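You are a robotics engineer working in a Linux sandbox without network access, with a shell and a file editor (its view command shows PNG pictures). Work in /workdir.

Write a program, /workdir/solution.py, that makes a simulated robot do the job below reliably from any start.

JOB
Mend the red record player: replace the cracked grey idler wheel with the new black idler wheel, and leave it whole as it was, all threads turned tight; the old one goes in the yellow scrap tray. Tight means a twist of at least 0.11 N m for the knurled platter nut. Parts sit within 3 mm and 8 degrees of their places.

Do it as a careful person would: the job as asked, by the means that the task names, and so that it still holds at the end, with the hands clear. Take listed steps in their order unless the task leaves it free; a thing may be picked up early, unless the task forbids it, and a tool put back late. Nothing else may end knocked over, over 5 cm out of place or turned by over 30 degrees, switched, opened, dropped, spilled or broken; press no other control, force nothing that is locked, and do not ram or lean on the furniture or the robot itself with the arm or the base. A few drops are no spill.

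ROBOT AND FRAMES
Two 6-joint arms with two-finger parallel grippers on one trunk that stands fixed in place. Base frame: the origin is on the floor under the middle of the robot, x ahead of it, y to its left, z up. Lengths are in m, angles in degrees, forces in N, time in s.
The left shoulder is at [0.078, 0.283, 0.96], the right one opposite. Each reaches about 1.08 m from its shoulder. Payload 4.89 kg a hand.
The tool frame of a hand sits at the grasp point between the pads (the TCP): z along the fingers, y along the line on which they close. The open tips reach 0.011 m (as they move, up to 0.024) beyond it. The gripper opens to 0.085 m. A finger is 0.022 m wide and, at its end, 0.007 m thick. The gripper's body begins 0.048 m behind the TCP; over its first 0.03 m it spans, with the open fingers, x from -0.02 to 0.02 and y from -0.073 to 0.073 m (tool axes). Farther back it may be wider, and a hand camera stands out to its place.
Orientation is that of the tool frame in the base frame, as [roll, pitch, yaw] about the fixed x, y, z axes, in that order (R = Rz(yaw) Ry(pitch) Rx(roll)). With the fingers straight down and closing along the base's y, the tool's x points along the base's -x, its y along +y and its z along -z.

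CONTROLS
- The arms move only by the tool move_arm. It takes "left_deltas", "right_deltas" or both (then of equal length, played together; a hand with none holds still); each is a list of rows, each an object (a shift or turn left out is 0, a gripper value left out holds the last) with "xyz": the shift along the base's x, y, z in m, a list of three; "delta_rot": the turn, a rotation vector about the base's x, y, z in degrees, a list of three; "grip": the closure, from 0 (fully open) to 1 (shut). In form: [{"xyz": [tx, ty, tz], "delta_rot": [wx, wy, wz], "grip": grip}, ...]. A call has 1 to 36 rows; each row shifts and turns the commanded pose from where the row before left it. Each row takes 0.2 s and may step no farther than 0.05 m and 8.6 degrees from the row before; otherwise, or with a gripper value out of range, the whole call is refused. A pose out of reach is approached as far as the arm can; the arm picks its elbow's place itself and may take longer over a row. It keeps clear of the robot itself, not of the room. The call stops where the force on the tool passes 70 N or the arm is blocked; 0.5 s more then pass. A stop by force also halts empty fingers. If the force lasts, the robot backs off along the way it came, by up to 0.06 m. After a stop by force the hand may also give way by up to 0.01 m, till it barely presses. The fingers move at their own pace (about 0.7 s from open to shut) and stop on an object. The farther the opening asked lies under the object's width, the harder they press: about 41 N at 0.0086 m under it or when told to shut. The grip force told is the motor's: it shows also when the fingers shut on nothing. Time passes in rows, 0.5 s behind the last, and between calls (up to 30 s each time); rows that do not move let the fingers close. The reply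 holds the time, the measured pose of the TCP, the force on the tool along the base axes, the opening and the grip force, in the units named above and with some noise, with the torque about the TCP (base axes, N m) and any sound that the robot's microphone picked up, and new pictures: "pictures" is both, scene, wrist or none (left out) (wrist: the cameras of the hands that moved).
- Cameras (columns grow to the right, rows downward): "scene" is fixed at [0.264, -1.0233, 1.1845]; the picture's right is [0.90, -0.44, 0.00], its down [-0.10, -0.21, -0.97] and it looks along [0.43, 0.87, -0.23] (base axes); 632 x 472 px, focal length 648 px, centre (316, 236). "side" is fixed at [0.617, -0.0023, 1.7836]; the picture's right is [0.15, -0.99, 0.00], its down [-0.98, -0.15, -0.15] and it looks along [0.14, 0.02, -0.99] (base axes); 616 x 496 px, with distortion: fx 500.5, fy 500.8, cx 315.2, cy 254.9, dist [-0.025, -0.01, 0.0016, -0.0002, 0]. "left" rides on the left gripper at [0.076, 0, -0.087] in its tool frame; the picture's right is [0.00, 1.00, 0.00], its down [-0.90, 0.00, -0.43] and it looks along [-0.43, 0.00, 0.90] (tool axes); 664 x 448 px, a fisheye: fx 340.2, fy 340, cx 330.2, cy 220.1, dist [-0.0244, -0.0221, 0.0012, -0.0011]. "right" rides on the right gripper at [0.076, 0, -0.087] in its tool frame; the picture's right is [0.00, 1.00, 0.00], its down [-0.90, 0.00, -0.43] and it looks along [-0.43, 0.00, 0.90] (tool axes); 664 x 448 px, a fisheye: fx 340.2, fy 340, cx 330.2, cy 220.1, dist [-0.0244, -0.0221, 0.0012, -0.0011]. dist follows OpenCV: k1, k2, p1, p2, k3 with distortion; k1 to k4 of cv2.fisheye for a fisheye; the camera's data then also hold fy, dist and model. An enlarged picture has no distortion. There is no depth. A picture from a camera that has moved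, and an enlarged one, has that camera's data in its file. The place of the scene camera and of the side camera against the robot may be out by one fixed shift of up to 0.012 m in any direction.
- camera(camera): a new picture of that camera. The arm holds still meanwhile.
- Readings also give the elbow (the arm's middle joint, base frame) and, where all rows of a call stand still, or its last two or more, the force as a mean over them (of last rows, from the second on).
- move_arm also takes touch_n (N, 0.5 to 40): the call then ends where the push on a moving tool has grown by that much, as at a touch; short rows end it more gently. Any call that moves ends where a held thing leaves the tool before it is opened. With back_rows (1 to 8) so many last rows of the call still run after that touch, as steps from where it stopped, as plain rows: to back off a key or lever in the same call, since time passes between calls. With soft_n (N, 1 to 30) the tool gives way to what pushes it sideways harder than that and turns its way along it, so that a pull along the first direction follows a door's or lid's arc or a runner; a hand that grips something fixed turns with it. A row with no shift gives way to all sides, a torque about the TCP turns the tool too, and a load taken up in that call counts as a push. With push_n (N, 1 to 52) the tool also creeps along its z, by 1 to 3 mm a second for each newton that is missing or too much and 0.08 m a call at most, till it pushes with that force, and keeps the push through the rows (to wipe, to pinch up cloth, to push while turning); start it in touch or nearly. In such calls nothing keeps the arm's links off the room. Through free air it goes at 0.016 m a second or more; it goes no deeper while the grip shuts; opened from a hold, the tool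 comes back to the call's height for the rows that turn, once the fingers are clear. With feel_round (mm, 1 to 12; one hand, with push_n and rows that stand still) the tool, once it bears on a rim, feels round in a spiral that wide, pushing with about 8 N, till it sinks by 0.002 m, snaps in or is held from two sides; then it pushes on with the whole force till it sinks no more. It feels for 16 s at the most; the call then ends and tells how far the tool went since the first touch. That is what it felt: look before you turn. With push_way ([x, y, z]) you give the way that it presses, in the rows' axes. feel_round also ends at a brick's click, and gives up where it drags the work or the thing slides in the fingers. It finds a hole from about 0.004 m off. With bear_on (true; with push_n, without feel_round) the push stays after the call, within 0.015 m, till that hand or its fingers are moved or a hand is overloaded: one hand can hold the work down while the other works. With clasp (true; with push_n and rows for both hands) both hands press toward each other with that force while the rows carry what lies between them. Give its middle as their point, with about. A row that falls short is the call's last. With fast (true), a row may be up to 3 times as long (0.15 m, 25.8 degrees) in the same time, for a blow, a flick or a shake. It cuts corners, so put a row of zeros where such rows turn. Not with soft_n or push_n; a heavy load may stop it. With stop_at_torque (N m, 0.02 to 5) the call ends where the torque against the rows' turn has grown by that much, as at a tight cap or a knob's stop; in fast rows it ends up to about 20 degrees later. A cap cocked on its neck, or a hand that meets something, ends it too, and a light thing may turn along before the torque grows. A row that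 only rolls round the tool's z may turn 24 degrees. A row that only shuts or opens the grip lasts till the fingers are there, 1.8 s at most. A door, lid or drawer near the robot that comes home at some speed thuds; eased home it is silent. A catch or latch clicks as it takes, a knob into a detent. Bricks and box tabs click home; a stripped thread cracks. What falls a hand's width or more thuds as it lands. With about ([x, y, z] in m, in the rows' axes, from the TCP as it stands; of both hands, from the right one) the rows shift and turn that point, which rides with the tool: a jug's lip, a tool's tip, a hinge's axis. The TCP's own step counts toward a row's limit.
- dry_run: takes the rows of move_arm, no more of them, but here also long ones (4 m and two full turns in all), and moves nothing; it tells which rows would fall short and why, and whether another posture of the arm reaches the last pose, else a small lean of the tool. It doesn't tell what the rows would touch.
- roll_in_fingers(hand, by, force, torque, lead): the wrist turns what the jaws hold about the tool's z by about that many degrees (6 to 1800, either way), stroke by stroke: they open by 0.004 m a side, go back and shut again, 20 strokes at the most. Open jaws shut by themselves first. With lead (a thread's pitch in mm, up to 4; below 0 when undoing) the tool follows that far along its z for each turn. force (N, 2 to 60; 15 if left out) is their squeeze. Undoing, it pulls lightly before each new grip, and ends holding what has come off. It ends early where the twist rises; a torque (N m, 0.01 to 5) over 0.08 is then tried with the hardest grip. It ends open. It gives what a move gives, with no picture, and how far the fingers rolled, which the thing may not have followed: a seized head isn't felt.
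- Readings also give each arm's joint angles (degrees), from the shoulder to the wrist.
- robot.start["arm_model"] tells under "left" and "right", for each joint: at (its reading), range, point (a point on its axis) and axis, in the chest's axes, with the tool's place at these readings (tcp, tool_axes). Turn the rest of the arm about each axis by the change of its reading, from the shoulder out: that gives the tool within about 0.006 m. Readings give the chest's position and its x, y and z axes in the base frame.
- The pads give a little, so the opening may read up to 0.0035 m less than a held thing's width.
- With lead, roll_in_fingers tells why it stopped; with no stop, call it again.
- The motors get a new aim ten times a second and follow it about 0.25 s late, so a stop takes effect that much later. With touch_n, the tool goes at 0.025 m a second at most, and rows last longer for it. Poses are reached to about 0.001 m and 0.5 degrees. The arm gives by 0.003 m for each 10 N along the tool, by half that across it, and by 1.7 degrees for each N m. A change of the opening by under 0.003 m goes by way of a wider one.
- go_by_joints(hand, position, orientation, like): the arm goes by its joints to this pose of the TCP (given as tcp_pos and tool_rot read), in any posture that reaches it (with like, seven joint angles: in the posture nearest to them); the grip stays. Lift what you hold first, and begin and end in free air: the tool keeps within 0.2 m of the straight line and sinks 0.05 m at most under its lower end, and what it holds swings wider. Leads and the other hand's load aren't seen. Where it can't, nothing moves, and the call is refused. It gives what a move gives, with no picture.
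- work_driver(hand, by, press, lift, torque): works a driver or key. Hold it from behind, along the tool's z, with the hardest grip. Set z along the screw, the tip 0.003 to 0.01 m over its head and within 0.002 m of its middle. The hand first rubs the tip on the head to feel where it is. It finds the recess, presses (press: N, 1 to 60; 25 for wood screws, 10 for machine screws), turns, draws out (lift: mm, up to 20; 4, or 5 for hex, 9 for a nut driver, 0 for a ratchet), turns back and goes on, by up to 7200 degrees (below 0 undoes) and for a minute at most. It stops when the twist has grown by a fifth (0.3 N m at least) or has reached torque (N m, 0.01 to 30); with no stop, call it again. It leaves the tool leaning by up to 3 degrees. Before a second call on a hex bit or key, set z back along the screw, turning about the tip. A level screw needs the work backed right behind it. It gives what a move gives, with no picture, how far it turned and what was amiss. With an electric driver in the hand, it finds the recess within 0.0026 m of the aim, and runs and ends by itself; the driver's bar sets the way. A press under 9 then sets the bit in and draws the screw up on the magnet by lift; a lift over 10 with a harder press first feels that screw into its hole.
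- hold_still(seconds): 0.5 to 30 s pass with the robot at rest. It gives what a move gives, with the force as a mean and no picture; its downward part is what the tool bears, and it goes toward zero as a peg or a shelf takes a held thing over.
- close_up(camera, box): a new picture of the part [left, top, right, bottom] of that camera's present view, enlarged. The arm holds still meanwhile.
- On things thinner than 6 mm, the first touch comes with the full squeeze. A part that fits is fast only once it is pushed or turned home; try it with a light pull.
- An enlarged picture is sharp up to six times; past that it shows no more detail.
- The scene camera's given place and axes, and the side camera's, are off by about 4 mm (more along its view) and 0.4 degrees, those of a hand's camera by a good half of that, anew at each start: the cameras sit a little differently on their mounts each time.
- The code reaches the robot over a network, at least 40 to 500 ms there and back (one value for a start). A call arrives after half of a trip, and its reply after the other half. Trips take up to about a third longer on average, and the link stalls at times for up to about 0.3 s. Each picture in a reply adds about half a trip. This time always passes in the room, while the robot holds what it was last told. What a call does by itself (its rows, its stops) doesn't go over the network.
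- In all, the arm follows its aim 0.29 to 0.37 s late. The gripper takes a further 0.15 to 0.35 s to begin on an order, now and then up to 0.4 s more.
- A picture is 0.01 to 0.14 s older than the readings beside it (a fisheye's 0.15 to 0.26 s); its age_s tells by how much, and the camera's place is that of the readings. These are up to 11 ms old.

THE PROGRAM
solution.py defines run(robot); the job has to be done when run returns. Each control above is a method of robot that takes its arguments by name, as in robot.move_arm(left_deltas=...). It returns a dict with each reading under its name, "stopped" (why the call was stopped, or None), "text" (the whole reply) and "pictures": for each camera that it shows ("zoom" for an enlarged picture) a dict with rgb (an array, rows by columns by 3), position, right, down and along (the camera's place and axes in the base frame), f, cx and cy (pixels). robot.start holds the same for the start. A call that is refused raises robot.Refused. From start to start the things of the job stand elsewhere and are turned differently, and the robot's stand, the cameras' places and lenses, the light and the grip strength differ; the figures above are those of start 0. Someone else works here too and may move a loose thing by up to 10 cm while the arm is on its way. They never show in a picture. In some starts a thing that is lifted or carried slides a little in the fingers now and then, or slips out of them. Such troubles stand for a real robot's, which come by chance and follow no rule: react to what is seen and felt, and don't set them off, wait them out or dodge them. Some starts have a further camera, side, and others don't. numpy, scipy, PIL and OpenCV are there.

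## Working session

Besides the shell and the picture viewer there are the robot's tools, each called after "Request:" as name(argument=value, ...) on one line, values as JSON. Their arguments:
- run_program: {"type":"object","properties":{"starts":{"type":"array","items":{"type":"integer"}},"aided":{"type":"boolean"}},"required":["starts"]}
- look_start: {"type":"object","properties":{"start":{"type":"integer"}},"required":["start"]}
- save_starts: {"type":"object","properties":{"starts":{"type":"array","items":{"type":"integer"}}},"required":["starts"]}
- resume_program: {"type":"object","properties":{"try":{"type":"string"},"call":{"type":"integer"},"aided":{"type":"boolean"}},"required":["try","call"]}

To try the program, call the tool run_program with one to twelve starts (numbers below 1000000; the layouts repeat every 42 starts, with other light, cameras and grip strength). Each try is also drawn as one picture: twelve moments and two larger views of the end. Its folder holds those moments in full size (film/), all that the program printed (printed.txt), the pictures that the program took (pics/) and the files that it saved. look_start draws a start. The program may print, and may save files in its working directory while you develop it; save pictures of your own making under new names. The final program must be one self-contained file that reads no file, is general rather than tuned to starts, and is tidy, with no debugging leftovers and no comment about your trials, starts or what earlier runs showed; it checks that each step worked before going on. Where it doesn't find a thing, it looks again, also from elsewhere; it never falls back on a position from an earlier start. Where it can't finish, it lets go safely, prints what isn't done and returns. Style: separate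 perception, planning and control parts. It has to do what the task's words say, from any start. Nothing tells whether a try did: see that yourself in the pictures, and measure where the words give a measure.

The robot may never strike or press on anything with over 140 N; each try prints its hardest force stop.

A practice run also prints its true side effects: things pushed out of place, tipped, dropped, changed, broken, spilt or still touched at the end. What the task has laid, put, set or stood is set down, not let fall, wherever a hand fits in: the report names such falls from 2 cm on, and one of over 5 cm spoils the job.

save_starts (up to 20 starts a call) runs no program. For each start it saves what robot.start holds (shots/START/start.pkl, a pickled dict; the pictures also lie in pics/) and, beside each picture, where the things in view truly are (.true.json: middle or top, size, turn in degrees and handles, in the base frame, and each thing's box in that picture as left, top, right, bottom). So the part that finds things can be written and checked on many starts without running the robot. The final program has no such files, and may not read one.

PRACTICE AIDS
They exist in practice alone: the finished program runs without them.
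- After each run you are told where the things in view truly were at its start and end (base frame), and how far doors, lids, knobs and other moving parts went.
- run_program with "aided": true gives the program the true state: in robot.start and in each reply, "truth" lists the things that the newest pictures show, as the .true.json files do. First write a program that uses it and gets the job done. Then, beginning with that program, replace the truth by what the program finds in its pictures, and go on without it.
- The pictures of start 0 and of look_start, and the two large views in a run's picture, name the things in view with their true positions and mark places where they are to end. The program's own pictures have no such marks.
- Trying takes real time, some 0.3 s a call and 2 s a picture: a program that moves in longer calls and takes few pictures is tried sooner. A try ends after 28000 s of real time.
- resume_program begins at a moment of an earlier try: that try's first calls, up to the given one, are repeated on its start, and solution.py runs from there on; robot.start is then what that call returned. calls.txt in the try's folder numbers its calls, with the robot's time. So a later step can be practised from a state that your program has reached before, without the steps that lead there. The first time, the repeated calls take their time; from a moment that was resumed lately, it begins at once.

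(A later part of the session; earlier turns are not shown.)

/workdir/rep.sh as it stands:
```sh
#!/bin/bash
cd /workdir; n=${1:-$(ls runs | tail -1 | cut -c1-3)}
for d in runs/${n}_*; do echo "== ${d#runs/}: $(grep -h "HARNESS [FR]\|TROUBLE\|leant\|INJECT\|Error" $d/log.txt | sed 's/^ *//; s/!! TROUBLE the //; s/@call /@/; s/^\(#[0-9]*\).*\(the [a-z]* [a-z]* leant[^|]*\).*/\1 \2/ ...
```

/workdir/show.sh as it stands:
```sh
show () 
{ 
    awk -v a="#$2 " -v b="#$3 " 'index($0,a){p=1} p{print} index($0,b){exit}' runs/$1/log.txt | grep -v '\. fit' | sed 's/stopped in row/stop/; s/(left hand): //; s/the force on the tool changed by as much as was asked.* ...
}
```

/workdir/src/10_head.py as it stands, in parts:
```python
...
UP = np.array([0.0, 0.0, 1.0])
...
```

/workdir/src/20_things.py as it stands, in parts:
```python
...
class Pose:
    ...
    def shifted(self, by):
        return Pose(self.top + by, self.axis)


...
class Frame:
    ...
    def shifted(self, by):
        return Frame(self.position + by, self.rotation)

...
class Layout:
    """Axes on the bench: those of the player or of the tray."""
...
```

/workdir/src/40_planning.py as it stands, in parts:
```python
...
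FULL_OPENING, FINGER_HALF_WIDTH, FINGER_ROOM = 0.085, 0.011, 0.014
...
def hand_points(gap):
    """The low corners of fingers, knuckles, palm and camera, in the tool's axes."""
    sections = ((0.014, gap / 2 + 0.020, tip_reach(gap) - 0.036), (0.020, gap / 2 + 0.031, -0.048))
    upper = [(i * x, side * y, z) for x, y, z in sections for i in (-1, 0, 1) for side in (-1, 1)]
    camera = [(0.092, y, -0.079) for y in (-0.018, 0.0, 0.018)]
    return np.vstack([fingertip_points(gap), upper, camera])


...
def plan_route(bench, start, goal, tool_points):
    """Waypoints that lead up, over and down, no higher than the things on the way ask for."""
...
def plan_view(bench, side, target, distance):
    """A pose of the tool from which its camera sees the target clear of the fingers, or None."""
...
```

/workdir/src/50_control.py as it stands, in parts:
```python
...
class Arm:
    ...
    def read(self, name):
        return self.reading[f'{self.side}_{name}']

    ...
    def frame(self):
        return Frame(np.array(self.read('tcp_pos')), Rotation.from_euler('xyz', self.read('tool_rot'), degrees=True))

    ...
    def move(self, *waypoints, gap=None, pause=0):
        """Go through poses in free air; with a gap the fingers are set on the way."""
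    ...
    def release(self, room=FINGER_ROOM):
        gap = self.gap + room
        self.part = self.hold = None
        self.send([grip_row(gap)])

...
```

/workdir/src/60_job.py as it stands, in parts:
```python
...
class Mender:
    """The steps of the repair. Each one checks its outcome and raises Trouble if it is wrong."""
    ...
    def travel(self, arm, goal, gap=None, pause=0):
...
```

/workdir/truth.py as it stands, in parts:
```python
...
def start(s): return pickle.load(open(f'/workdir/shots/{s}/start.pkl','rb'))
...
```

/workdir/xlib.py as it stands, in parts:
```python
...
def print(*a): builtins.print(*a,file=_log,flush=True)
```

Request:
run_program(starts=[2016,2017,2018,2019,2020,2021,2022,2023,2024,2025,2026,2027], aided=true)

```text
start 2016: the program ran to its end; ended at 508 s after 224 calls; force stops 0; side effects: none; picture: runs/038_start2016/film.png
truly, at the start (base frame, m): red record player middle [0.819, 0.198, 0.78], turned -48.0 degrees; black idler wheel middle [0.94, -0.222, 0.734], turned -83.0 degrees; record platter middle [0.798, 0.222, 0.802], turned -48.0 degrees; knurled platter nut middle [0.798, 0.222, 0.828], turned -48.0 degrees; player scrap top [0.696, -0.094, 0.734], turned -92.0 degrees; yellow scrap tray middle [0.696, -0.094, 0.744], turned -92.0 degrees
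truly, at the end (base frame, m): red record player middle [0.819, 0.198, 0.78], turned -48.0 degrees; black idler wheel middle [0.795, 0.163, 0.787], turned -68.0 degrees; record platter middle [0.797, 0.221, 0.802], turned -48.0 degrees; white idler cap middle [0.795, 0.163, 0.797], turned -47.0 degrees; knurled platter nut middle [0.797, 0.222, 0.828], turned 102.0 degrees; cracked grey idler wheel middle [0.697, -0.094, 0.738], turned -129.0 degrees; player scrap top [0.696, -0.094, 0.734], turned -92.0 degrees

start 2017: the program ran to its end; ended at 444 s after 213 calls; force stops 0; side effects: none; picture: runs/038_start2017/film.png
truly, at the start (base frame, m): red record player middle [0.843, 0.26, 0.78], turned -122.0 degrees; black idler wheel middle [1.005, -0.012, 0.743], turned 112.0 degrees; record platter middle [0.86, 0.287, 0.802], turned -122.0 degrees; knurled platter nut middle [0.86, 0.287, 0.828], turned -122.0 degrees; player scrap top [0.768, -0.034, 0.734], turned -86.0 degrees; yellow scrap tray middle [0.768, -0.034, 0.744], turned -86.0 degrees
truly, at the end (base frame, m): red record player middle [0.843, 0.26, 0.78], turned -122.0 degrees; black idler wheel middle [0.802, 0.274, 0.787], turned 125.0 degrees; record platter middle [0.86, 0.288, 0.802], turned -121.0 degrees; white idler cap middle [0.803, 0.274, 0.797], turned -123.0 degrees; knurled platter nut middle [0.86, 0.287, 0.828], turned 27.0 degrees; cracked grey idler wheel middle [0.77, -0.034, 0.738], turned -122.0 degrees; player scrap top [0.768, -0.034, 0.734], turned -86.0 degrees

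start 2018: the program ran to its end; ended at 552 s after 242 calls; force stops 0; side effects: none; picture: runs/038_start2018/film.png
truly, at the start (base frame, m): red record player middle [0.877, 0.137, 0.78], turned -46.0 degrees; black idler wheel middle [0.967, -0.117, 0.734], turned -116.0 degrees; record platter middle [0.855, 0.16, 0.802], turned -46.0 degrees; knurled platter nut middle [0.855, 0.16, 0.828], turned -46.0 degrees; player scrap top [0.767, -0.233, 0.734], turned -113.0 degrees; yellow scrap tray middle [0.767, -0.233, 0.744], turned -113.0 degrees
truly, at the end (base frame, m): red record player middle [0.877, 0.137, 0.78], turned -46.0 degrees; black idler wheel middle [0.854, 0.101, 0.787], turned -164.0 degrees; record platter middle [0.855, 0.16, 0.802], turned -47.0 degrees; white idler cap middle [0.854, 0.102, 0.797], turned -23.0 degrees; knurled platter nut middle [0.855, 0.16, 0.828], turned 107.0 degrees; cracked grey idler wheel middle [0.771, -0.24, 0.738], turned -134.0 degrees; player scrap top [0.767, -0.233, 0.734], turned -113.0 degrees; yellow scrap tray middle [0.767, -0.233, 0.744], turned -113.0 degrees

start 2019: the program ran to its end; ended at 460 s after 210 calls; force stops 0; side effects: none; picture: runs/038_start2019/film.png
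truly, at the start (base frame, m): red record player middle [0.761, 0.161, 0.78], turned -91.0 degrees; black idler wheel middle [0.931, -0.001, 0.734], turned -121.0 degrees; record platter middle [0.761, 0.193, 0.802], turned -91.0 degrees; knurled platter nut middle [0.761, 0.193, 0.828], turned -91.0 degrees; player scrap top [0.731, -0.072, 0.734], turned -106.0 degrees; yellow scrap tray middle [0.731, -0.072, 0.744], turned -106.0 degrees
truly, at the end (base frame, m): red record player middle [0.761, 0.161, 0.78], turned -91.0 degrees; black idler wheel middle [0.719, 0.152, 0.787], turned -128.0 degrees; record platter middle [0.761, 0.193, 0.802], turned -90.0 degrees; white idler cap middle [0.72, 0.152, 0.797], turned -89.0 degrees; knurled platter nut middle [0.761, 0.193, 0.828], turned 34.0 degrees; cracked grey idler wheel middle [0.733, -0.076, 0.738], turned -126.0 degrees; player scrap top [0.731, -0.072, 0.734], turned -106.0 degrees

start 2020: the program ran to its end; ended at 451 s after 211 calls; force stops 0; side effects: none; picture: runs/038_start2020/film.png
truly, at the start (base frame, m): red record player middle [0.891, 0.138, 0.78], turned -78.0 degrees; black idler wheel middle [0.9, -0.249, 0.743], turned 135.0 degrees; record platter middle [0.885, 0.169, 0.802], turned -78.0 degrees; knurled platter nut middle [0.885, 0.169, 0.828], turned -78.0 degrees; player scrap top [0.756, -0.15, 0.734], turned -104.0 degrees; yellow scrap tray middle [0.756, -0.15, 0.744], turned -104.0 degrees
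truly, at the end (base frame, m): red record player middle [0.891, 0.138, 0.78], turned -78.0 degrees; black idler wheel middle [0.853, 0.121, 0.787], turned 152.0 degrees; record platter middle [0.885, 0.169, 0.802], turned -78.0 degrees; white idler cap middle [0.853, 0.12, 0.797], turned -79.0 degrees; knurled platter nut middle [0.885, 0.169, 0.828], turned 71.0 degrees; cracked grey idler wheel middle [0.759, -0.152, 0.738], turned -129.0 degrees; player scrap top [0.756, -0.15, 0.734], turned -104.0 degrees; yellow scrap tray middle [0.756, -0.15, 0.744], turned -104.0 degrees
truly, parts that move: brown mailing carton left bottom flap turns from 90 (shut) to 0 (open) degrees: 0 at the start, 0 to 0 on the way, 0 at the end; brown mailing carton front bottom flap turns from 90 (shut) to 0 (open) degrees: 0 at the start, 0 to 0 on the way, 0 at the end; brown mailing carton back bottom flap turns from 90 (shut) to 0 (open) degrees: 0 at the start, 0 to 0 on the way, 0 at the end; brown mailing carton right bottom flap turns from 90 (shut) to 0 (open) degrees: -0 at the start, -0 to -0 on the way, -0 at the end

start 2021: the program ran to its end; ended at 534 s after 221 calls; force stops 0; side effects: none; picture: runs/038_start2021/film.png
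truly, at the start (base frame, m): red record player middle [0.818, 0.167, 0.78], turned -80.0 degrees; black idler wheel middle [0.956, -0.163, 0.742], turned -101.0 degrees; record platter middle [0.812, 0.199, 0.802], turned -80.0 degrees; knurled platter nut middle [0.812, 0.199, 0.828], turned -80.0 degrees; player scrap top [0.732, -0.154, 0.734], turned -111.0 degrees; yellow scrap tray middle [0.732, -0.154, 0.744], turned -111.0 degrees
truly, at the end (base frame, m): red record player middle [0.818, 0.168, 0.78], turned -80.0 degrees; black idler wheel middle [0.779, 0.151, 0.787], turned -80.0 degrees; record platter middle [0.813, 0.199, 0.802], turned -80.0 degrees; white idler cap middle [0.779, 0.151, 0.797], turned -81.0 degrees; knurled platter nut middle [0.812, 0.199, 0.828], turned -2.0 degrees; cracked grey idler wheel middle [0.733, -0.155, 0.738], turned -124.0 degrees; player scrap top [0.732, -0.154, 0.734], turned -111.0 degrees; yellow scrap tray middle [0.732, -0.154, 0.744], turned -111.0 degrees

start 2022: the program ran to its end; ended at 1492 s after 678 calls; force stops 0; side effects: none; picture: runs/038_start2022/film.png
truly, at the start (base frame, m): red record player middle [0.825, 0.13, 0.78], turned -51.0 degrees; black idler wheel middle [0.837, -0.239, 0.742], turned 81.0 degrees; record platter middle [0.805, 0.155, 0.802], turned -51.0 degrees; knurled platter nut middle [0.805, 0.155, 0.828], turned -51.0 degrees; player scrap top [0.693, -0.197, 0.734], turned -108.0 degrees; yellow scrap tray middle [0.693, -0.197, 0.744], turned -108.0 degrees; new spares board middle [0.905, -0.197, 0.734], turned -99.0 degrees
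truly, at the end (base frame, m): red record player middle [0.831, 0.122, 0.78], turned -49.0 degrees; black idler wheel middle [0.79, 0.107, 0.785], turned 84.0 degrees; record platter middle [0.715, 0.36, 0.748], turned -51.0 degrees; white idler cap middle [0.715, 0.024, 0.735], turned -51.0 degrees; knurled platter nut middle [0.666, 0.083, 0.736], turned 2.0 degrees; cracked grey idler wheel middle [0.697, -0.201, 0.738], turned -131.0 degrees; player scrap top [0.693, -0.198, 0.734], turned -108.0 degrees; yellow scrap tray middle [0.693, -0.198, 0.744], turned -108.0 degrees
Stopped: the black idler wheel is not in sight. Not done: put on the black idler wheel; press on the idler cap; put on the platter; start the platter nut on its thread; turn the platter nut tight.

start 2023: the program ran to its end; ended at 484 s after 217 calls; force stops 0; side effects: none; picture: runs/038_start2023/film.png
truly, at the start (base frame, m): red record player middle [0.851, 0.225, 0.78], turned -110.0 degrees; black idler wheel middle [0.901, -0.147, 0.743], turned 121.0 degrees; record platter middle [0.862, 0.255, 0.802], turned -110.0 degrees; knurled platter nut middle [0.862, 0.255, 0.828], turned -110.0 degrees; player scrap top [0.749, -0.105, 0.734], turned -108.0 degrees; yellow scrap tray middle [0.749, -0.105, 0.744], turned -108.0 degrees
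truly, at the end (base frame, m): red record player middle [0.85, 0.225, 0.78], turned -110.0 degrees; black idler wheel middle [0.808, 0.231, 0.787], turned 131.0 degrees; record platter middle [0.861, 0.256, 0.802], turned -110.0 degrees; knurled platter nut middle [0.861, 0.256, 0.828], turned 35.0 degrees; cracked grey idler wheel middle [0.752, -0.106, 0.738], turned -127.0 degrees; player scrap top [0.749, -0.105, 0.734], turned -108.0 degrees

start 2024: the program ran to its end; ended at 504 s after 209 calls; force stops 0; side effects: none; picture: runs/038_start2024/film.png
truly, at the start (base frame, m): red record player middle [0.839, 0.129, 0.78], turned -54.0 degrees; black idler wheel middle [0.917, -0.126, 0.743], turned -112.0 degrees; record platter middle [0.82, 0.155, 0.802], turned -54.0 degrees; knurled platter nut middle [0.82, 0.155, 0.828], turned -54.0 degrees; player scrap top [0.75, -0.155, 0.734], turned -102.0 degrees; yellow scrap tray middle [0.75, -0.155, 0.744], turned -102.0 degrees
truly, at the end (base frame, m): red record player middle [0.839, 0.129, 0.78], turned -54.0 degrees; black idler wheel middle [0.811, 0.097, 0.787], turned -103.0 degrees; record platter middle [0.82, 0.155, 0.802], turned -51.0 degrees; knurled platter nut middle [0.82, 0.155, 0.828], turned 89.0 degrees; cracked grey idler wheel middle [0.754, -0.156, 0.738], turned -131.0 degrees; player scrap top [0.75, -0.155, 0.734], turned -102.0 degrees; yellow scrap tray middle [0.75, -0.155, 0.744], turned -102.0 degrees

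start 2025: the program ran to its end; ended at 547 s after 219 calls; force stops 0; side effects: none; picture: runs/038_start2025/film.png
truly, at the start (base frame, m): red record player middle [0.809, 0.158, 0.78], turned -124.0 degrees; black idler wheel middle [0.855, -0.193, 0.743], turned -100.0 degrees; record platter middle [0.827, 0.184, 0.802], turned -124.0 degrees; knurled platter nut middle [0.827, 0.184, 0.828], turned -124.0 degrees; player scrap top [0.708, -0.129, 0.734], turned -117.0 degrees; yellow scrap tray middle [0.708, -0.129, 0.744], turned -117.0 degrees; new spares board middle [0.913, -0.178, 0.734], turned -118.0 degrees
truly, at the end (base frame, m): red record player middle [0.809, 0.158, 0.78], turned -124.0 degrees; black idler wheel middle [0.77, 0.173, 0.787], turned -101.0 degrees; record platter middle [0.827, 0.184, 0.802], turned -129.0 degrees; knurled platter nut middle [0.827, 0.184, 0.828], turned 20.0 degrees; cracked grey idler wheel middle [0.709, -0.13, 0.738], turned -125.0 degrees; player scrap top [0.708, -0.129, 0.734], turned -117.0 degrees; yellow scrap tray middle [0.708, -0.129, 0.744], turned -117.0 degrees

start 2026: the program ran to its end; ended at 540 s after 212 calls; force stops 0; side effects: none; picture: runs/038_start2026/film.png
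truly, at the start (base frame, m): red record player middle [0.876, 0.135, 0.78], turned -128.0 degrees; black idler wheel middle [1.015, -0.152, 0.74], turned -88.0 degrees; record platter middle [0.895, 0.16, 0.802], turned -128.0 degrees; knurled platter nut middle [0.895, 0.16, 0.828], turned -128.0 degrees; player scrap top [0.785, -0.147, 0.734], turned -70.0 degrees
truly, at the end (base frame, m): red record player middle [0.876, 0.135, 0.78], turned -128.0 degrees; black idler wheel middle [0.837, 0.153, 0.787], turned -74.0 degrees; record platter middle [0.895, 0.16, 0.802], turned -128.0 degrees; knurled platter nut middle [0.895, 0.161, 0.828], turned -1.0 degrees; cracked grey idler wheel middle [0.79, -0.149, 0.738], turned -128.0 degrees; player scrap top [0.785, -0.147, 0.734], turned -70.0 degrees; yellow scrap tray middle [0.785, -0.147, 0.744], turned -70.0 degrees

start 2027: the program ran to its end; ended at 513 s after 215 calls; force stops 0; side effects: none; picture: runs/038_start2027/film.png
truly, at the start (base frame, m): red record player middle [0.859, 0.159, 0.78], turned -67.0 degrees; black idler wheel middle [0.934, -0.06, 0.743], turned 40.0 degrees; record platter middle [0.846, 0.188, 0.802], turned -67.0 degrees; knurled platter nut middle [0.846, 0.188, 0.828], turned -67.0 degrees; player scrap top [0.756, -0.144, 0.734], turned -89.0 degrees; yellow scrap tray middle [0.756, -0.144, 0.744], turned -89.0 degrees
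truly, at the end (base frame, m): red record player middle [0.859, 0.159, 0.78], turned -67.0 degrees; black idler wheel middle [0.825, 0.134, 0.787], turned 47.0 degrees; record platter middle [0.846, 0.188, 0.802], turned -66.0 degrees; white idler cap middle [0.824, 0.134, 0.797], turned -68.0 degrees; knurled platter nut middle [0.846, 0.188, 0.828], turned 71.0 degrees; cracked grey idler wheel middle [0.759, -0.144, 0.738], turned -129.0 degrees; player scrap top [0.756, -0.144, 0.734], turned -89.0 degrees; yellow scrap tray middle [0.756, -0.144, 0.744], turned -89.0 degrees
```

```bash
cd /workdir && ./rep.sh 038; tail -qn1 runs/038_*/log.txt | tr '\n' ';'; python t_centre.py 038 | grep '^>'
```

```text
== 038_start2016: black idler wheel is not where it was @118;
== 038_start2017: 
== 038_start2018: black idler wheel is not where it was @26;black idler wheel slipped out of the fingers @36;black idler wheel slipped out of the fingers @48;
== 038_start2019: 
== 038_start2020: 
== 038_start2021: 
== 038_start2022: grey idler wheel slipped out of the fingers @107;black idler wheel does not go on @143;black idler wheel slipped out of the fingers @155;fingers did not shut on the black idler wheel @166;black idler wheel is not where it was @229;black idler wheel lies where no hand can take it @292;fingers did not shut on the black idler wheel @324;black idler wheel is not where it was @393;fingers did not shut on the black idler wheel @413;black idler wheel is not where it was @480;black idler wheel is not where it was @547;black idler wheel is not where it was @613;black idler wheel is not in sight @676;
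== 038_start2023: 
== 038_start2024: 
== 038_start2025: platter slipped out of the fingers @88;
== 038_start2026: 
== 038_start2027: 
cpu 12 MB 210;cpu 9 MB 195;cpu 16 MB 214;cpu 9 MB 197;cpu 9 MB 195;cpu 8 MB 196;cpu 367 MB 1392;cpu 8 MB 195;cpu 9 MB 195;cpu 9 MB 195;cpu 8 MB 196;cpu 8 MB 195;> put_on black idler wheel 12 mean [1.37 0.59 0.27] max [2.2  1.3  0.57]
> put_on idler cap 11 mean [1.62 0.64 0.43] max [2.85 1.21 0.81]
> put_on platter 11 mean [1.39 0.54 0.5 ] max [3.14 0.98 1.12]
> start_nut 11 mean [1.87 0.88 0.54] max [3.05 2.22 1.06]
```

```bash
cd /workdir && . ./show.sh; show 038_start2022 100 168 175 | grep -v "bring_within\|> approach\|> pick\|= pick\|= look_at\|= approach\|> take "
```

```text
   #100 t242 l 1  F[715.2  24.  756.3] y39 t0 f [0.3, -0.3, 0.5] tz 0.01 gap 29.9  
   #101 t243 l 2  F[714.2  24.3 791.5] y39 t0 f [-0.3, 0.0, 0.2] tz 0.02 gap 29.9  
> scrap_old_wheel
    #102 t246 l 10  F[798.8  95.6 840.5] y39 t0 f [0.4, -0.1, 0.8] tz 0.04 gap 58.2  
    > look_closely left grey idler wheel P[798.5  94.9 790.8] t0.0
     #103 close_up {'camera': 'left', 'box': [253, 160, 410, 318]}
        T cracked grey idler wheel [0.799, 0.097, 0.787] [0.782, 0.791]
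     = follow_part P[798.3  95.  792.5] t0.4
    = look_closely P[799.   95.6 790.8] t0.0
    #104 t248 l 4  F[799.1  95.5 816.2] y40 t0 f [-0.4, -0.5, -0.7] tz 0.02 gap 58.2  
    #105 t250 l 5 {'touch_n': 4.0} F[799.   95.1 804.7] y40 t0 f [0.2, -0.5, -0.3] tz -0.02 gap 58.2  
   #106 t253 l 2  F[798.9  96.1 804.8] y40 t0 f [-2.6, 1.2, 0.5] tz 0.03 gap 43.9  
   > note_post grey idler wheel P[799.   95.6 790.8] t0.0
   #107 t255 l 7 {'touch_n': 25.0} F[799.2  94.6 829.4] y39 t1 f [-0.2, -0.7, -0.5] tz 0.02 gap 0.0 stop 7 the held thing left the tool
   !! TROUBLE the grey idler wheel slipped out of the fingers @call 107
> free_hands
 #108 t257 l 1  F[799.1  94.5 829.6] y39 t1 f [-0.5, 0.9, -0.3] tz 0.01 gap 13.8  
 #109 t258 l 2  F[799.1  94.6 849.5] y39 t1 f [0.5, -0.3, -0.5] tz -0.01 gap 13.8  
> scrap_old_wheel
   > search grey idler wheel
    > look_at left [799.   94.6 729.8] 0.3
     #110 t262 l 14  F[814.   87.1 937.3] y-24 t0 f [-0.5, -0.1, -0.3] tz -0.01 gap 85.1  
     #111 camera {'camera': 'left'}
    > identify left . grey idler wheel [0.7433, 0.7898] []
     = spot_candidates [P[804.9  85.6 789.8] t0.0, P[974.5  88.7 743.3] t0.0, P[823.5   4.7 743.3] t0.0]
     #112 close_up {'camera': 'left', 'box': [272, 112, 375, 215]}
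        T cracked grey idler wheel [0.806, 0.087, 0.787] [0.782, 0.791]
     = recognise_part P[805.3  87.1 792.1] t0.2
    = identify P[805.3  87.1 792.1] t0.2
    #113 t269 l 16  F[805.4  86.7 840.2] y39 t0 f [1.2, 0.6, 0.1] tz 0.01 gap 58.0  
    > look_closely left grey idler wheel P[805.6  86.9 790.8] t0.0
     #114 close_up {'camera': 'left', 'box': [253, 163, 410, 320]}
        T cracked grey idler wheel [0.806, 0.087, 0.787] [0.782, 0.791]
     = follow_part P[805.9  85.8 792.2] t0.4
    = look_closely P[806.5  86.3 790.8] t0.0
    #115 t272 l 4  F[805.9  85.  816.8] y39 t0 f [-0.5, 0.6, -0.2] tz 0.0 gap 58.0  
    #116 t273 l 5 {'touch_n': 4.0} F[806.9  85.8 805.2] y39 t0 f [0.0, -0.3, 0.0] tz -0.03 gap 58.0  
   #117 t276 l 2  F[805.9  87.1 804.9] y40 t0 f [-2.4, 1.6, 1.3] tz -0.04 gap 44.0  
 > look_at left [ 694.3 -199.7  744. ] 0.21
  #118 t281 l 21  F[ 711.8 -216.9  865. ] y-44 t5 f [0.5, 0.2, 0.5] tz 0.0 gap 44.0  
  #119 camera {'camera': 'left'}
 = find_tray L[ 695.6 -200.6  743.8] y71.6
 > set_down left F[ 695.7 -200.7  756.9] y-44 t0
  #120 t284 l 8  F[ 696.  -201.   769.4] y-44 t0 f [-1.0, -0.1, 0.2] tz 0.02 gap 44.0  
  #121 t287 l 12 {'touch_n': 3.0} F[ 696.  -201.1  757.6] y-44 t0 f [-0.3, 0.7, 1.1] tz 0.0 gap 44.0 stop 9 F c 
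  #122 t288 l 1  F[ 696.  -201.1  757.6] y-44 t0 f [-0.3, 0.0, -0.3] tz 0.0 gap 57.9  
  #123 t290 l 2  F[ 695.9 -201.   792.3] y-44 t0 f [1.0, 0.9, -0.1] tz 0.0 gap 57.9  
 > look_at left [ 695.6 -200.6  743.8] 0.24
  #124 t292 l 8  F[ 707.4 -211.7  894.2] y-44 t5 f [0.4, 0.2, 0.4] tz 0.0 gap 84.7  
  #125 camera {'camera': 'left'}
 = find_tray L[ 694.7 -200.3  743.8] y72.0
 > look_closely left grey idler wheel P[ 696.  -201.   742.8] t0.0 f46
  #126 close_up {'camera': 'left', 'box': [279, 85, 381, 186]}
     T cracked grey idler wheel [0.697, -0.201, 0.738] [0.734, 0.743]
  = follow_part P[ 695.9 -201.3  744.1] t0.8
 = look_closely P[ 696.2 -201.5  742.8] t0.0
> put_on black idler wheel
    #127 t298 l 16  F[ 797.6 -109.   788.2] y39 t0 f [0.1, 0.1, 0.6] tz 0.03 gap 58.1  
    > look_closely left black idler wheel P[ 798.4 -108.7  738.8] t0.0 f113
     #128 close_up {'camera': 'left', 'box': [253, 164, 410, 321]}
        T black idler wheel [0.799, -0.108, 0.734] [0.73, 0.739]
     = follow_part P[ 798.4 -109.4  740.4] t0.3
    = look_closely P[ 799.1 -108.8  738.8] t0.0
    #129 t300 l 4  F[ 799.1 -108.8  765.3] y39 t0 f [0.0, -0.1, -0.1] tz 0.01 gap 58.1  
    #130 t302 l 5 {'touch_n': 4.0} F[ 798.9 -109.1  752.2] y39 t0 f [0.1, 0.1, 0.4] tz -0.01 gap 58.1  
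   #131 t304 l 2  F[ 798.9 -109.1  752.7] y39 t0 f [0.6, 0.6, -0.8] tz 0.02 gap 43.5  
 > lower_onto_post 39.44 0.0035
  #132 t309 l 20  F[798.6  96.2 831.4] y39 t0 f [0.3, 0.3, -0.7] tz 0.01 gap 43.5  
  > check_hold left
   #133 close_up {'camera': 'left', 'box': [241, 197, 424, 380]}
      T black idler wheel [0.799, 0.096, 0.813] [0.808, 0.818]
   = find_held_part P[799.5  95.4 818.1] t0.2
  #134 t311 l 2  F[798.   96.5 824. ] y39 t0 f [-0.7, -1.2, -0.9] tz -0.02 gap 43.5  
  #135 t313 l 18 {'touch_n': 4.0} F[798.   96.4 821.1] y39 t0 f [0.1, 0.9, 0.9] tz 0.0 gap 43.5 stop 4 F c 
  #136 t314 l 17 {'touch_n': 4.0} F[798.   96.4 821.1] y39 t0 f [-0.3, 0.0, 0.8] tz 0.01 gap 43.5 stop 3 F c 
  #137 t332 l 5 {'push_n': 10.0, 'feel_round': 4.0} F[798.1  97.1 821. ] y39 t0 f [2.5, 1.7, 4.3] tz 0.04 gap 43.5  the left tool went since the first touch: [0.0001, 0.0006, 
  #138 t333 l 16 {'touch_n': 4.0} F[797.6  96.4 820.9] y39 t0 f [-0.5, 0.7, 0.8] tz 0.02 gap 43.5 stop 2 F c 
  #139 t351 l 5 {'push_n': 10.0, 'feel_round': 4.0} F[797.7  96.  820.8] y39 t0 f [1.5, 2.3, 7.3] tz 0.03 gap 43.5  the left tool went since the first touch: [0.0001, -0.0003,
  #140 t352 l 16 {'touch_n': 4.0} F[797.1  94.9 821. ] y39 t0 f [0.6, 0.1, 2.2] tz 0.02 gap 43.5 stop 4 F c 
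  #141 t370 l 5 {'push_n': 10.0, 'feel_round': 4.0} F[796.8  95.  820.7] y39 t0 f [2.7, 2.7, 5.7] tz 0.03 gap 43.5  the left tool went since the first touch: [0.0001, 0.0001, 
  #142 t371 l 16 {'touch_n': 4.0} F[796.7  94.7 820.8] y39 t0 f [0.8, 0.8, 1.7] tz -0.02 gap 43.5 stop 2 F c 
  #143 t389 l 5 {'push_n': 10.0, 'feel_round': 4.0} F[796.8  94.8 820.6] y40 t0 f [1.3, 0.6, 8.0] tz 0.04 gap 43.5  the left tool went since the first touch: [0.0003, 0.0004, 
  !! TROUBLE the black idler wheel does not go on @call 143
> free_hands
 #144 t392 l 13 {'touch_n': 12.0} F[796.1  94.5 841.4] y40 t0 f [-0.5, 0.8, -0.2] tz 0.0 gap 43.5  
 > park left
  > set_down left F[749.1 -23.3 752.1] y39 t0
   #145 t396 l 15  F[748.2 -23.  764.5] y40 t0 f [-0.5, 0.8, -1.1] tz -0.02 gap 43.5  
   #146 t399 l 12 {'touch_n': 3.0} F[748.2 -22.9 752.9] y40 t0 f [0.2, -1.2, -0.5] tz -0.05 gap 43.5 stop 10 F  
   #147 t401 l 1  F[748.2 -22.8 752.9] y40 t0 f [-0.2, 0.0, 0.1] tz 0.02 gap 57.4  
   #148 t402 l 2  F[748.2 -22.8 787.9] y40 t0 f [-0.5, -0.6, -0.7] tz 0.0 gap 57.4  
 #149 t404 l 2  F[748.4 -23.1 807.9] y40 t0 f [-0.3, 0.3, -0.3] tz 0.0 gap 57.4  
> put_on black idler wheel
    #150 t406 l 4  F[749.7 -23.4 788.6] y39 t0 f [0.2, 0.2, -0.1] tz 0.02 gap 57.4  
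    > look_closely left black idler wheel P[749.1 -23.7 738.8] t0.0 f129
     #151 close_up {'camera': 'left', 'box': [254, 160, 411, 317]}
        T black idler wheel [0.749, -0.023, 0.734] [0.73, 0.739]
     = follow_part P[748.2 -24.1 740.3] t0.2
    = look_closely P[748.8 -23.5 738.8] t0.0
    #152 t408 l 4  F[749.  -23.9 765.3] y39 t0 f [-0.3, 0.6, 0.7] tz 0.02 gap 57.4  
    #153 t410 l 5 {'touch_n': 4.0} F[749.  -23.5 752.7] y39 t0 f [-0.4, -0.4, 0.6] tz 0.0 gap 57.4  
   #154 t412 l 2  F[749.  -23.5 753. ] y39 t0 f [0.6, 0.6, -0.3] tz 0.01 gap 43.0  
 > lower_onto_post 39.44 0.0035
  #155 t418 l 18  F[799.6  95.2 832. ] y40 t0 f [0.5, 0.2, 0.1] tz -0.03 gap 0.1 stop 18 the held thing left the tool
  !! TROUBLE the black idler wheel slipped out of the fingers @call 155
> free_hands
 #156 t419 l 1  F[799.6  95.2 832. ] y40 t0 f [0.7, -0.5, 0.7] tz -0.01 gap 14.0  
 #157 t420 l 2  F[799.4  95.2 852.4] y40 t0 f [0.2, -0.5, 0.5] tz -0.01 gap 14.0  
> put_on black idler wheel
   > search black idler wheel
    > look_at left [799.5  95.1 729.8] 0.3
     #158 t424 l 14  F[815.1  87.7 937. ] y-24 t0 f [1.1, 0.7, -0.4] tz -0.01 gap 85.2  
     #159 camera {'camera': 'left'}
    > identify left . black idler wheel [0.7433, 0.7898] []
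     = spot_candidates [P[788.9 106.6 789.8] t0.0, P[833.3 292.5 743.3] t0.0, P[1023.3  371.5  743.3] t0.0]
     #160 close_up {'camera': 'left', 'box': [289, 78, 394, 184]}
        T black idler wheel [0.791, 0.107, 0.785] [0.777, 0.792]
     = recognise_part P[789.3 107.2 790.1] t4.7
    = identify P[789.3 107.2 790.1] t4.7
    #161 t431 l 16  F[789.2 107.4 840.5] y39 t0 f [0.4, 0.2, -0.7] tz -0.03 gap 58.1  
    > look_closely left black idler wheel P[789.2 107.3 790.8] t0.0
     #162 close_up {'camera': 'left', 'box': [253, 162, 410, 319]}
        T black idler wheel [0.791, 0.107, 0.785] [0.777, 0.792]
     = follow_part P[790.1 106.2 789.9] t5.7
    = look_closely P[789.7 105.9 790.8] t5.7
    #163 t433 l 4  F[788.4 108.1 816.2] y40 t6 f [-0.6, 0.1, 0.0] tz -0.04 gap 58.1  
    #164 t435 l 5 {'touch_n': 4.0} F[789.2 107.8 804.4] y40 t6 f [0.4, -0.1, -0.1] tz 0.02 gap 58.1  
   #165 t441 l 2  F[791.  105.2 806.8] y40 t6 f [7.6, -7.0, 2.8] tz 0.06 gap 49.4  
   #166 t444 l 1  F[791.  105.  807.2] y40 t5 f [0.1, -0.4, 0.6] tz 0.01 gap 63.3  
   !! TROUBLE the fingers did not shut on the black idler wheel @call 166
> free_hands
 #167 t445 l 2  F[788.7 107.9 824.7] y40 t5 f [-0.8, -0.7, -0.2] tz -0.04 gap 63.3  
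> put_on black idler wheel
   > search black idler wheel
    > look_at left [799.5  95.1 729.8] 0.3
     #168 t449 l 16  F[814.1  89.4 936.8] y-24 t0 f [-0.1, -0.3, 0.0] tz -0.02 gap 85.3  
```

```bash
cd /workdir && cat > solution.py <<'EOF'
def run(robot):
    for t in robot.camera(camera='scene').get('truth') or []:
        if 'player' in t['name'] or 'grey' in t['name']: print(t['name'], t.get('centre'))
EOF
```

```text
(no output)
```

Request:
resume_program(try="038_start2022", call=106, aided=true)

```text
start 2022: the program ran to its end; ended at 253 s after 1 calls; force stops 0; side effects: player worn is still touched; picture: runs/039_start2022/film.png
truly, at the start (base frame, m): red record player middle [0.825, 0.13, 0.78], turned -51.0 degrees; black idler wheel middle [0.837, -0.239, 0.742], turned 81.0 degrees; record platter middle [0.805, 0.155, 0.802], turned -51.0 degrees; knurled platter nut middle [0.805, 0.155, 0.828], turned -51.0 degrees; player scrap top [0.693, -0.197, 0.734], turned -108.0 degrees; yellow scrap tray middle [0.693, -0.197, 0.744], turned -108.0 degrees; new spares board middle [0.905, -0.197, 0.734], turned -99.0 degrees
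truly, at the end (base frame, m): red record player middle [0.825, 0.13, 0.78], turned -51.0 degrees; black idler wheel middle [0.799, -0.108, 0.734], turned 92.0 degrees; record platter middle [0.715, 0.36, 0.748], turned -51.0 degrees; white idler cap middle [0.715, 0.024, 0.735], turned -51.0 degrees; knurled platter nut middle [0.666, 0.083, 0.736], turned 2.0 degrees; cracked grey idler wheel middle [0.799, 0.096, 0.787], turned -51.0 degrees; player scrap top [0.693, -0.197, 0.734], turned -108.0 degrees; new spares board middle [0.905, -0.197, 0.734], turned -99.0 degrees; yellow scrap tray middle [0.693, -0.197, 0.744], turned -108.0 degrees; record player leaflet middle [1.156, 0.03, 0.863], turned -90.0 degrees; red t-shirt middle [1.096, 0.373, 0.76], its own corners (two of the hem, then the upper outer ends) [[1.064, 0.362, 0.739], [1.09, 0.355, 0.731], [1.154, 0.287, 0.731], [1.069, 0.473, 0.732]], the middle of its top edge [1.14, 0.39, 0.732], 21% lying open
red record player [0.825, 0.13, 0.78]
cracked grey idler wheel [0.799, 0.096, 0.787]
player scrap None
record player leaflet [1.156, 0.03, 0.863]
```

Request:
resume_program(try="038_start2022", call=107, aided=true)

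```text
start 2022: the program ran to its end; ended at 256 s after 1 calls; force stops 0; side effects: none; picture: runs/040_start2022/film.png
truly, at the start (base frame, m): red record player middle [0.825, 0.13, 0.78], turned -51.0 degrees; black idler wheel middle [0.837, -0.239, 0.742], turned 81.0 degrees; record platter middle [0.805, 0.155, 0.802], turned -51.0 degrees; knurled platter nut middle [0.805, 0.155, 0.828], turned -51.0 degrees; player scrap top [0.693, -0.197, 0.734], turned -108.0 degrees; yellow scrap tray middle [0.693, -0.197, 0.744], turned -108.0 degrees; new spares board middle [0.905, -0.197, 0.734], turned -99.0 degrees
truly, at the end (base frame, m): red record player middle [0.825, 0.13, 0.78], turned -51.0 degrees; black idler wheel middle [0.799, -0.108, 0.734], turned 92.0 degrees; record platter middle [0.715, 0.36, 0.748], turned -51.0 degrees; white idler cap middle [0.715, 0.024, 0.735], turned -51.0 degrees; knurled platter nut middle [0.666, 0.083, 0.736], turned 2.0 degrees; cracked grey idler wheel middle [0.798, 0.097, 0.787], turned -50.0 degrees; player scrap top [0.693, -0.197, 0.734], turned -108.0 degrees; new spares board middle [0.905, -0.197, 0.734], turned -99.0 degrees; yellow scrap tray middle [0.693, -0.197, 0.744], turned -108.0 degrees; record player leaflet middle [1.156, 0.03, 0.863], turned -90.0 degrees; red t-shirt middle [1.096, 0.373, 0.76], its own corners (two of the hem, then the upper outer ends) [[1.064, 0.362, 0.739], [1.09, 0.355, 0.731], [1.154, 0.287, 0.731], [1.069, 0.473, 0.732]], the middle of its top edge [1.14, 0.39, 0.732], 21% lying open
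red record player [0.825, 0.13, 0.78]
cracked grey idler wheel [0.798, 0.097, 0.787]
player scrap None
record player leaflet [1.156, 0.03, 0.863]
```

Request:
resume_program(try="038_start2022", call=109, aided=true)

```text
start 2022: the program ran to its end; ended at 258 s after 1 calls; force stops 0; side effects: player worn is still touched; picture: runs/041_start2022/film.png
truly, at the start (base frame, m): red record player middle [0.825, 0.13, 0.78], turned -51.0 degrees; black idler wheel middle [0.837, -0.239, 0.742], turned 81.0 degrees; record platter middle [0.805, 0.155, 0.802], turned -51.0 degrees; knurled platter nut middle [0.805, 0.155, 0.828], turned -51.0 degrees; player scrap top [0.693, -0.197, 0.734], turned -108.0 degrees; yellow scrap tray middle [0.693, -0.197, 0.744], turned -108.0 degrees; new spares board middle [0.905, -0.197, 0.734], turned -99.0 degrees
truly, at the end (base frame, m): red record player middle [0.825, 0.13, 0.78], turned -51.0 degrees; black idler wheel middle [0.799, -0.108, 0.734], turned 92.0 degrees; record platter middle [0.715, 0.36, 0.748], turned -51.0 degrees; white idler cap middle [0.715, 0.024, 0.735], turned -51.0 degrees; knurled platter nut middle [0.666, 0.083, 0.736], turned 2.0 degrees; cracked grey idler wheel middle [0.8, 0.096, 0.832], turned -51.0 degrees; player scrap top [0.693, -0.197, 0.734], turned -108.0 degrees; yellow scrap tray middle [0.693, -0.197, 0.744], turned -108.0 degrees; new spares board middle [0.905, -0.197, 0.734], turned -99.0 degrees; record player leaflet middle [1.156, 0.03, 0.863], turned -90.0 degrees; red t-shirt middle [1.096, 0.373, 0.76], its own corners (two of the hem, then the upper outer ends) [[1.064, 0.362, 0.739], [1.09, 0.355, 0.731], [1.154, 0.287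, 0.731], [1.069, 0.473, 0.732]], the middle of its top edge [1.14, 0.39, 0.732], 21% lying open
red record player [0.825, 0.13, 0.78]
cracked grey idler wheel [0.8, 0.096, 0.832]
player scrap None
record player leaflet [1.156, 0.03, 0.863]
```

```bash
cd /workdir && cat src/*.py > solution.py && cat >> solution.py <<'EOF'
def run(robot):
    def tr(tag):
        print(tag, np.round(a.frame.position, 4), a.gap, a.read('contact_force'), [(t['name'][:9], t.get('centre')) for t in robot.camera(camera='scene').get('truth') or [] if t['name'] in ('red record player', 'cracked grey idler wheel')])
    robot.start['pictures']['left'] = robot.camera(camera='left')['pictures']['left']
    robot.start['pictures']['right'] = robot.camera(camera='right')['pictures']['right']
    m = Mender(robot); a = m.left; b = m.bench
    b.level = 0.7298; b.player = Layout(np.array([0.8052, 0.1542, 0.835]), -50.6)
    tr('start'); a.release(); tr('open'); a.move(a.aim.shifted(0.02 * UP)); tr('up')
    goal = plan_view(b, 'left', np.array([0.799, 0.0946, 0.7298]), 0.3)
    print([np.round(f.position, 4) for f in plan_route(b, a.aim, goal, hand_points(0.085))])
    m.travel(a, goal, FULL_OPENING, pause=2); tr('view')
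    robot.hold_still(seconds=2); tr('later')
EOF
```

```text
(no output)
```

Request:
resume_program(try="038_start2022", call=107, aided=true)

```text
start 2022: the program ran to its end; ended at 267 s after 11 calls; force stops 0; side effects: none; picture: runs/042_start2022/film.png
truly, at the start (base frame, m): red record player middle [0.825, 0.13, 0.78], turned -51.0 degrees; black idler wheel middle [0.837, -0.239, 0.742], turned 81.0 degrees; record platter middle [0.805, 0.155, 0.802], turned -51.0 degrees; knurled platter nut middle [0.805, 0.155, 0.828], turned -51.0 degrees; player scrap top [0.693, -0.197, 0.734], turned -108.0 degrees; yellow scrap tray middle [0.693, -0.197, 0.744], turned -108.0 degrees; new spares board middle [0.905, -0.197, 0.734], turned -99.0 degrees
truly, at the end (base frame, m): red record player middle [0.825, 0.13, 0.78], turned -51.0 degrees; black idler wheel middle [0.799, -0.108, 0.734], turned 92.0 degrees; record platter middle [0.715, 0.36, 0.748], turned -51.0 degrees; white idler cap middle [0.715, 0.024, 0.735], turned -51.0 degrees; knurled platter nut middle [0.666, 0.083, 0.736], turned 2.0 degrees; cracked grey idler wheel middle [0.799, 0.096, 0.797], turned -52.0 degrees; player scrap top [0.693, -0.197, 0.734], turned -108.0 degrees; record player leaflet middle [1.156, 0.03, 0.863], turned -90.0 degrees; new spares board middle [0.905, -0.197, 0.734], turned -99.0 degrees; yellow scrap tray middle [0.693, -0.197, 0.744], turned -108.0 degrees; red t-shirt middle [1.096, 0.373, 0.76], its own corners (two of the hem, then the upper outer ends) [[1.064, 0.362, 0.739], [1.09, 0.355, 0.731], [1.154, 0.287, 0.731], [1.069, 0.473, 0.732]], the middle of its top edge [1.14, 0.39, 0.732], 21% lying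 open
start [0.7994 0.0955 0.8299] 0.0441 [-0.3, -0.8, -0.1] [('red recor', [0.825, 0.13, 0.78]), ('cracked g', [0.8, 0.096, 0.812])]
open [0.7994 0.0955 0.8297] 0.0579 [0.1, -0.5, 0.4] [('red recor', [0.825, 0.13, 0.78]), ('cracked g', [0.799, 0.096, 0.797])]
up [0.7993 0.0957 0.8501] 0.0579 [-0.5, 0.1, -0.5] [('red recor', [0.825, 0.13, 0.78]), ('cracked g', [0.799, 0.096, 0.797])]
[array([0.8147, 0.0877, 0.937 ])]
view [0.8148 0.0875 0.937 ] 0.0852 [0.0, 0.2, -0.3] [('red recor', [0.825, 0.13, 0.78]), ('cracked g', [0.799, 0.096, 0.797])]
later [0.8148 0.0875 0.937 ] 0.0852 [0.0, 0.2, -0.3] [('red recor', [0.825, 0.13, 0.78]), ('cracked g', [0.799, 0.096, 0.797])]
```

```bash
cd /workdir && grep -n "TROUBLE\|= identify\|= note_if_on_rim\|> look_closely" runs/038_start2022/log.txt | sed -n '/@call 166/,$p' | cut -d: -f2- | cut -c1-100; ls runs/038_start2022/pics | wc -l; ls runs/038_start2022/pics | grep left.png | head -14 | tr '\n' ' '; python - <<'EOF'
import cv2,glob,numpy as np
fs=sorted(glob.glob('/workdir/runs/038_start2022/pics/*_left.png'))
f=[x for x in fs if int(x.split('/')[-1][:3])>=150][0]; print(f)
im=cv2.imread(f); cv2.imwrite('/workdir/m.png',cv2.resize(im,None,fx=1.8,fy=1.8,interpolation=cv2.INTER_CUBIC))
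EOF
```

```text
   !! TROUBLE the fingers did not shut on the black idler wheel @call 166
    = note_if_on_rim True
       > look_closely left black idler wheel (rim) P[796.8 106.8 819.8] t0.0 f48
       !! TROUBLE the black idler wheel is not where it was @call 229
    = note_if_on_rim True
        !! TROUBLE the black idler wheel lies where no hand can take it @call 292
    = identify P[789.7 106.4 789.4] t5.8
    > look_closely left black idler wheel P[790.  105.4 790.8] t5.8
   !! TROUBLE the fingers did not shut on the black idler wheel @call 324
    = note_if_on_rim True
       > look_closely left black idler wheel (rim) P[834.9 272.2 819.8] t0.0 f52
       > look_closely left black idler wheel (rim) P[844.6 251.1 819.8] t0.0 f48
       > look_closely left black idler wheel (rim) P[855.1 230.  819.8] t0.0 f36
       !! TROUBLE the black idler wheel is not where it was @call 393
    = identify P[792.2 108.3 786.8] t5.6
    > look_closely left black idler wheel P[792.1 108.3 786.9] t5.6
   !! TROUBLE the fingers did not shut on the black idler wheel @call 413
    = note_if_on_rim True
       > look_closely left black idler wheel (rim) P[831.4 276.8 819.8] t0.0 f52
       !! TROUBLE the black idler wheel is not where it was @call 480
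    = note_if_on_rim True
       > look_closely left black idler wheel (rim) P[982.4 455.2 773.8] t0.0 f72
       !! TROUBLE the black idler wheel is not where it was @call 547
    = note_if_on_rim True
        > look_closely left black idler wheel (rim) P[987.3 341.2 773.8] t0.0 f112
        !! TROUBLE the black idler wheel is not where it was @call 613
    = note_if_on_rim False
    !! TROUBLE the black idler wheel is not in sight @call 676
756
000_left.png 010_left.png 014_left.png 143_left.png 152_left.png 159_left.png 199_left.png 210_left.png 224_left.png 237_left.png 247_left.png 257_left.png 262_left.png 270_left.png /workdir/runs/038_start2022/pics/152_left.png
```

View /workdir/m.png

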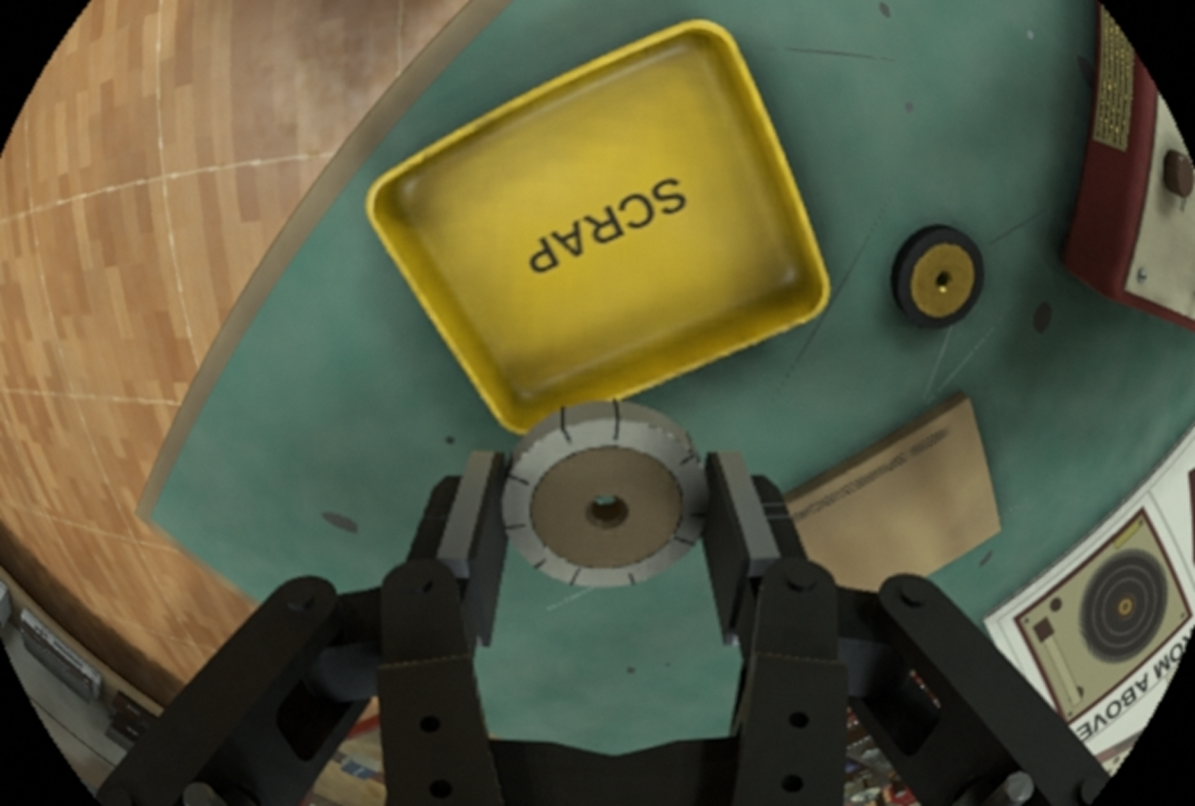

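```bash
cd /workdir && python - <<'EOF'
import cv2,glob,numpy as np
ims=[cv2.imread(f'/workdir/runs/038_start2022/pics/{n}_left.png')[:330,130:530] for n in ('143','199')]
cv2.imwrite('/workdir/m.png',cv2.resize(np.hstack(ims),None,fx=1.6,fy=1.6,interpolation=cv2.INTER_CUBIC))
EOF
```

```text
(no output)
```

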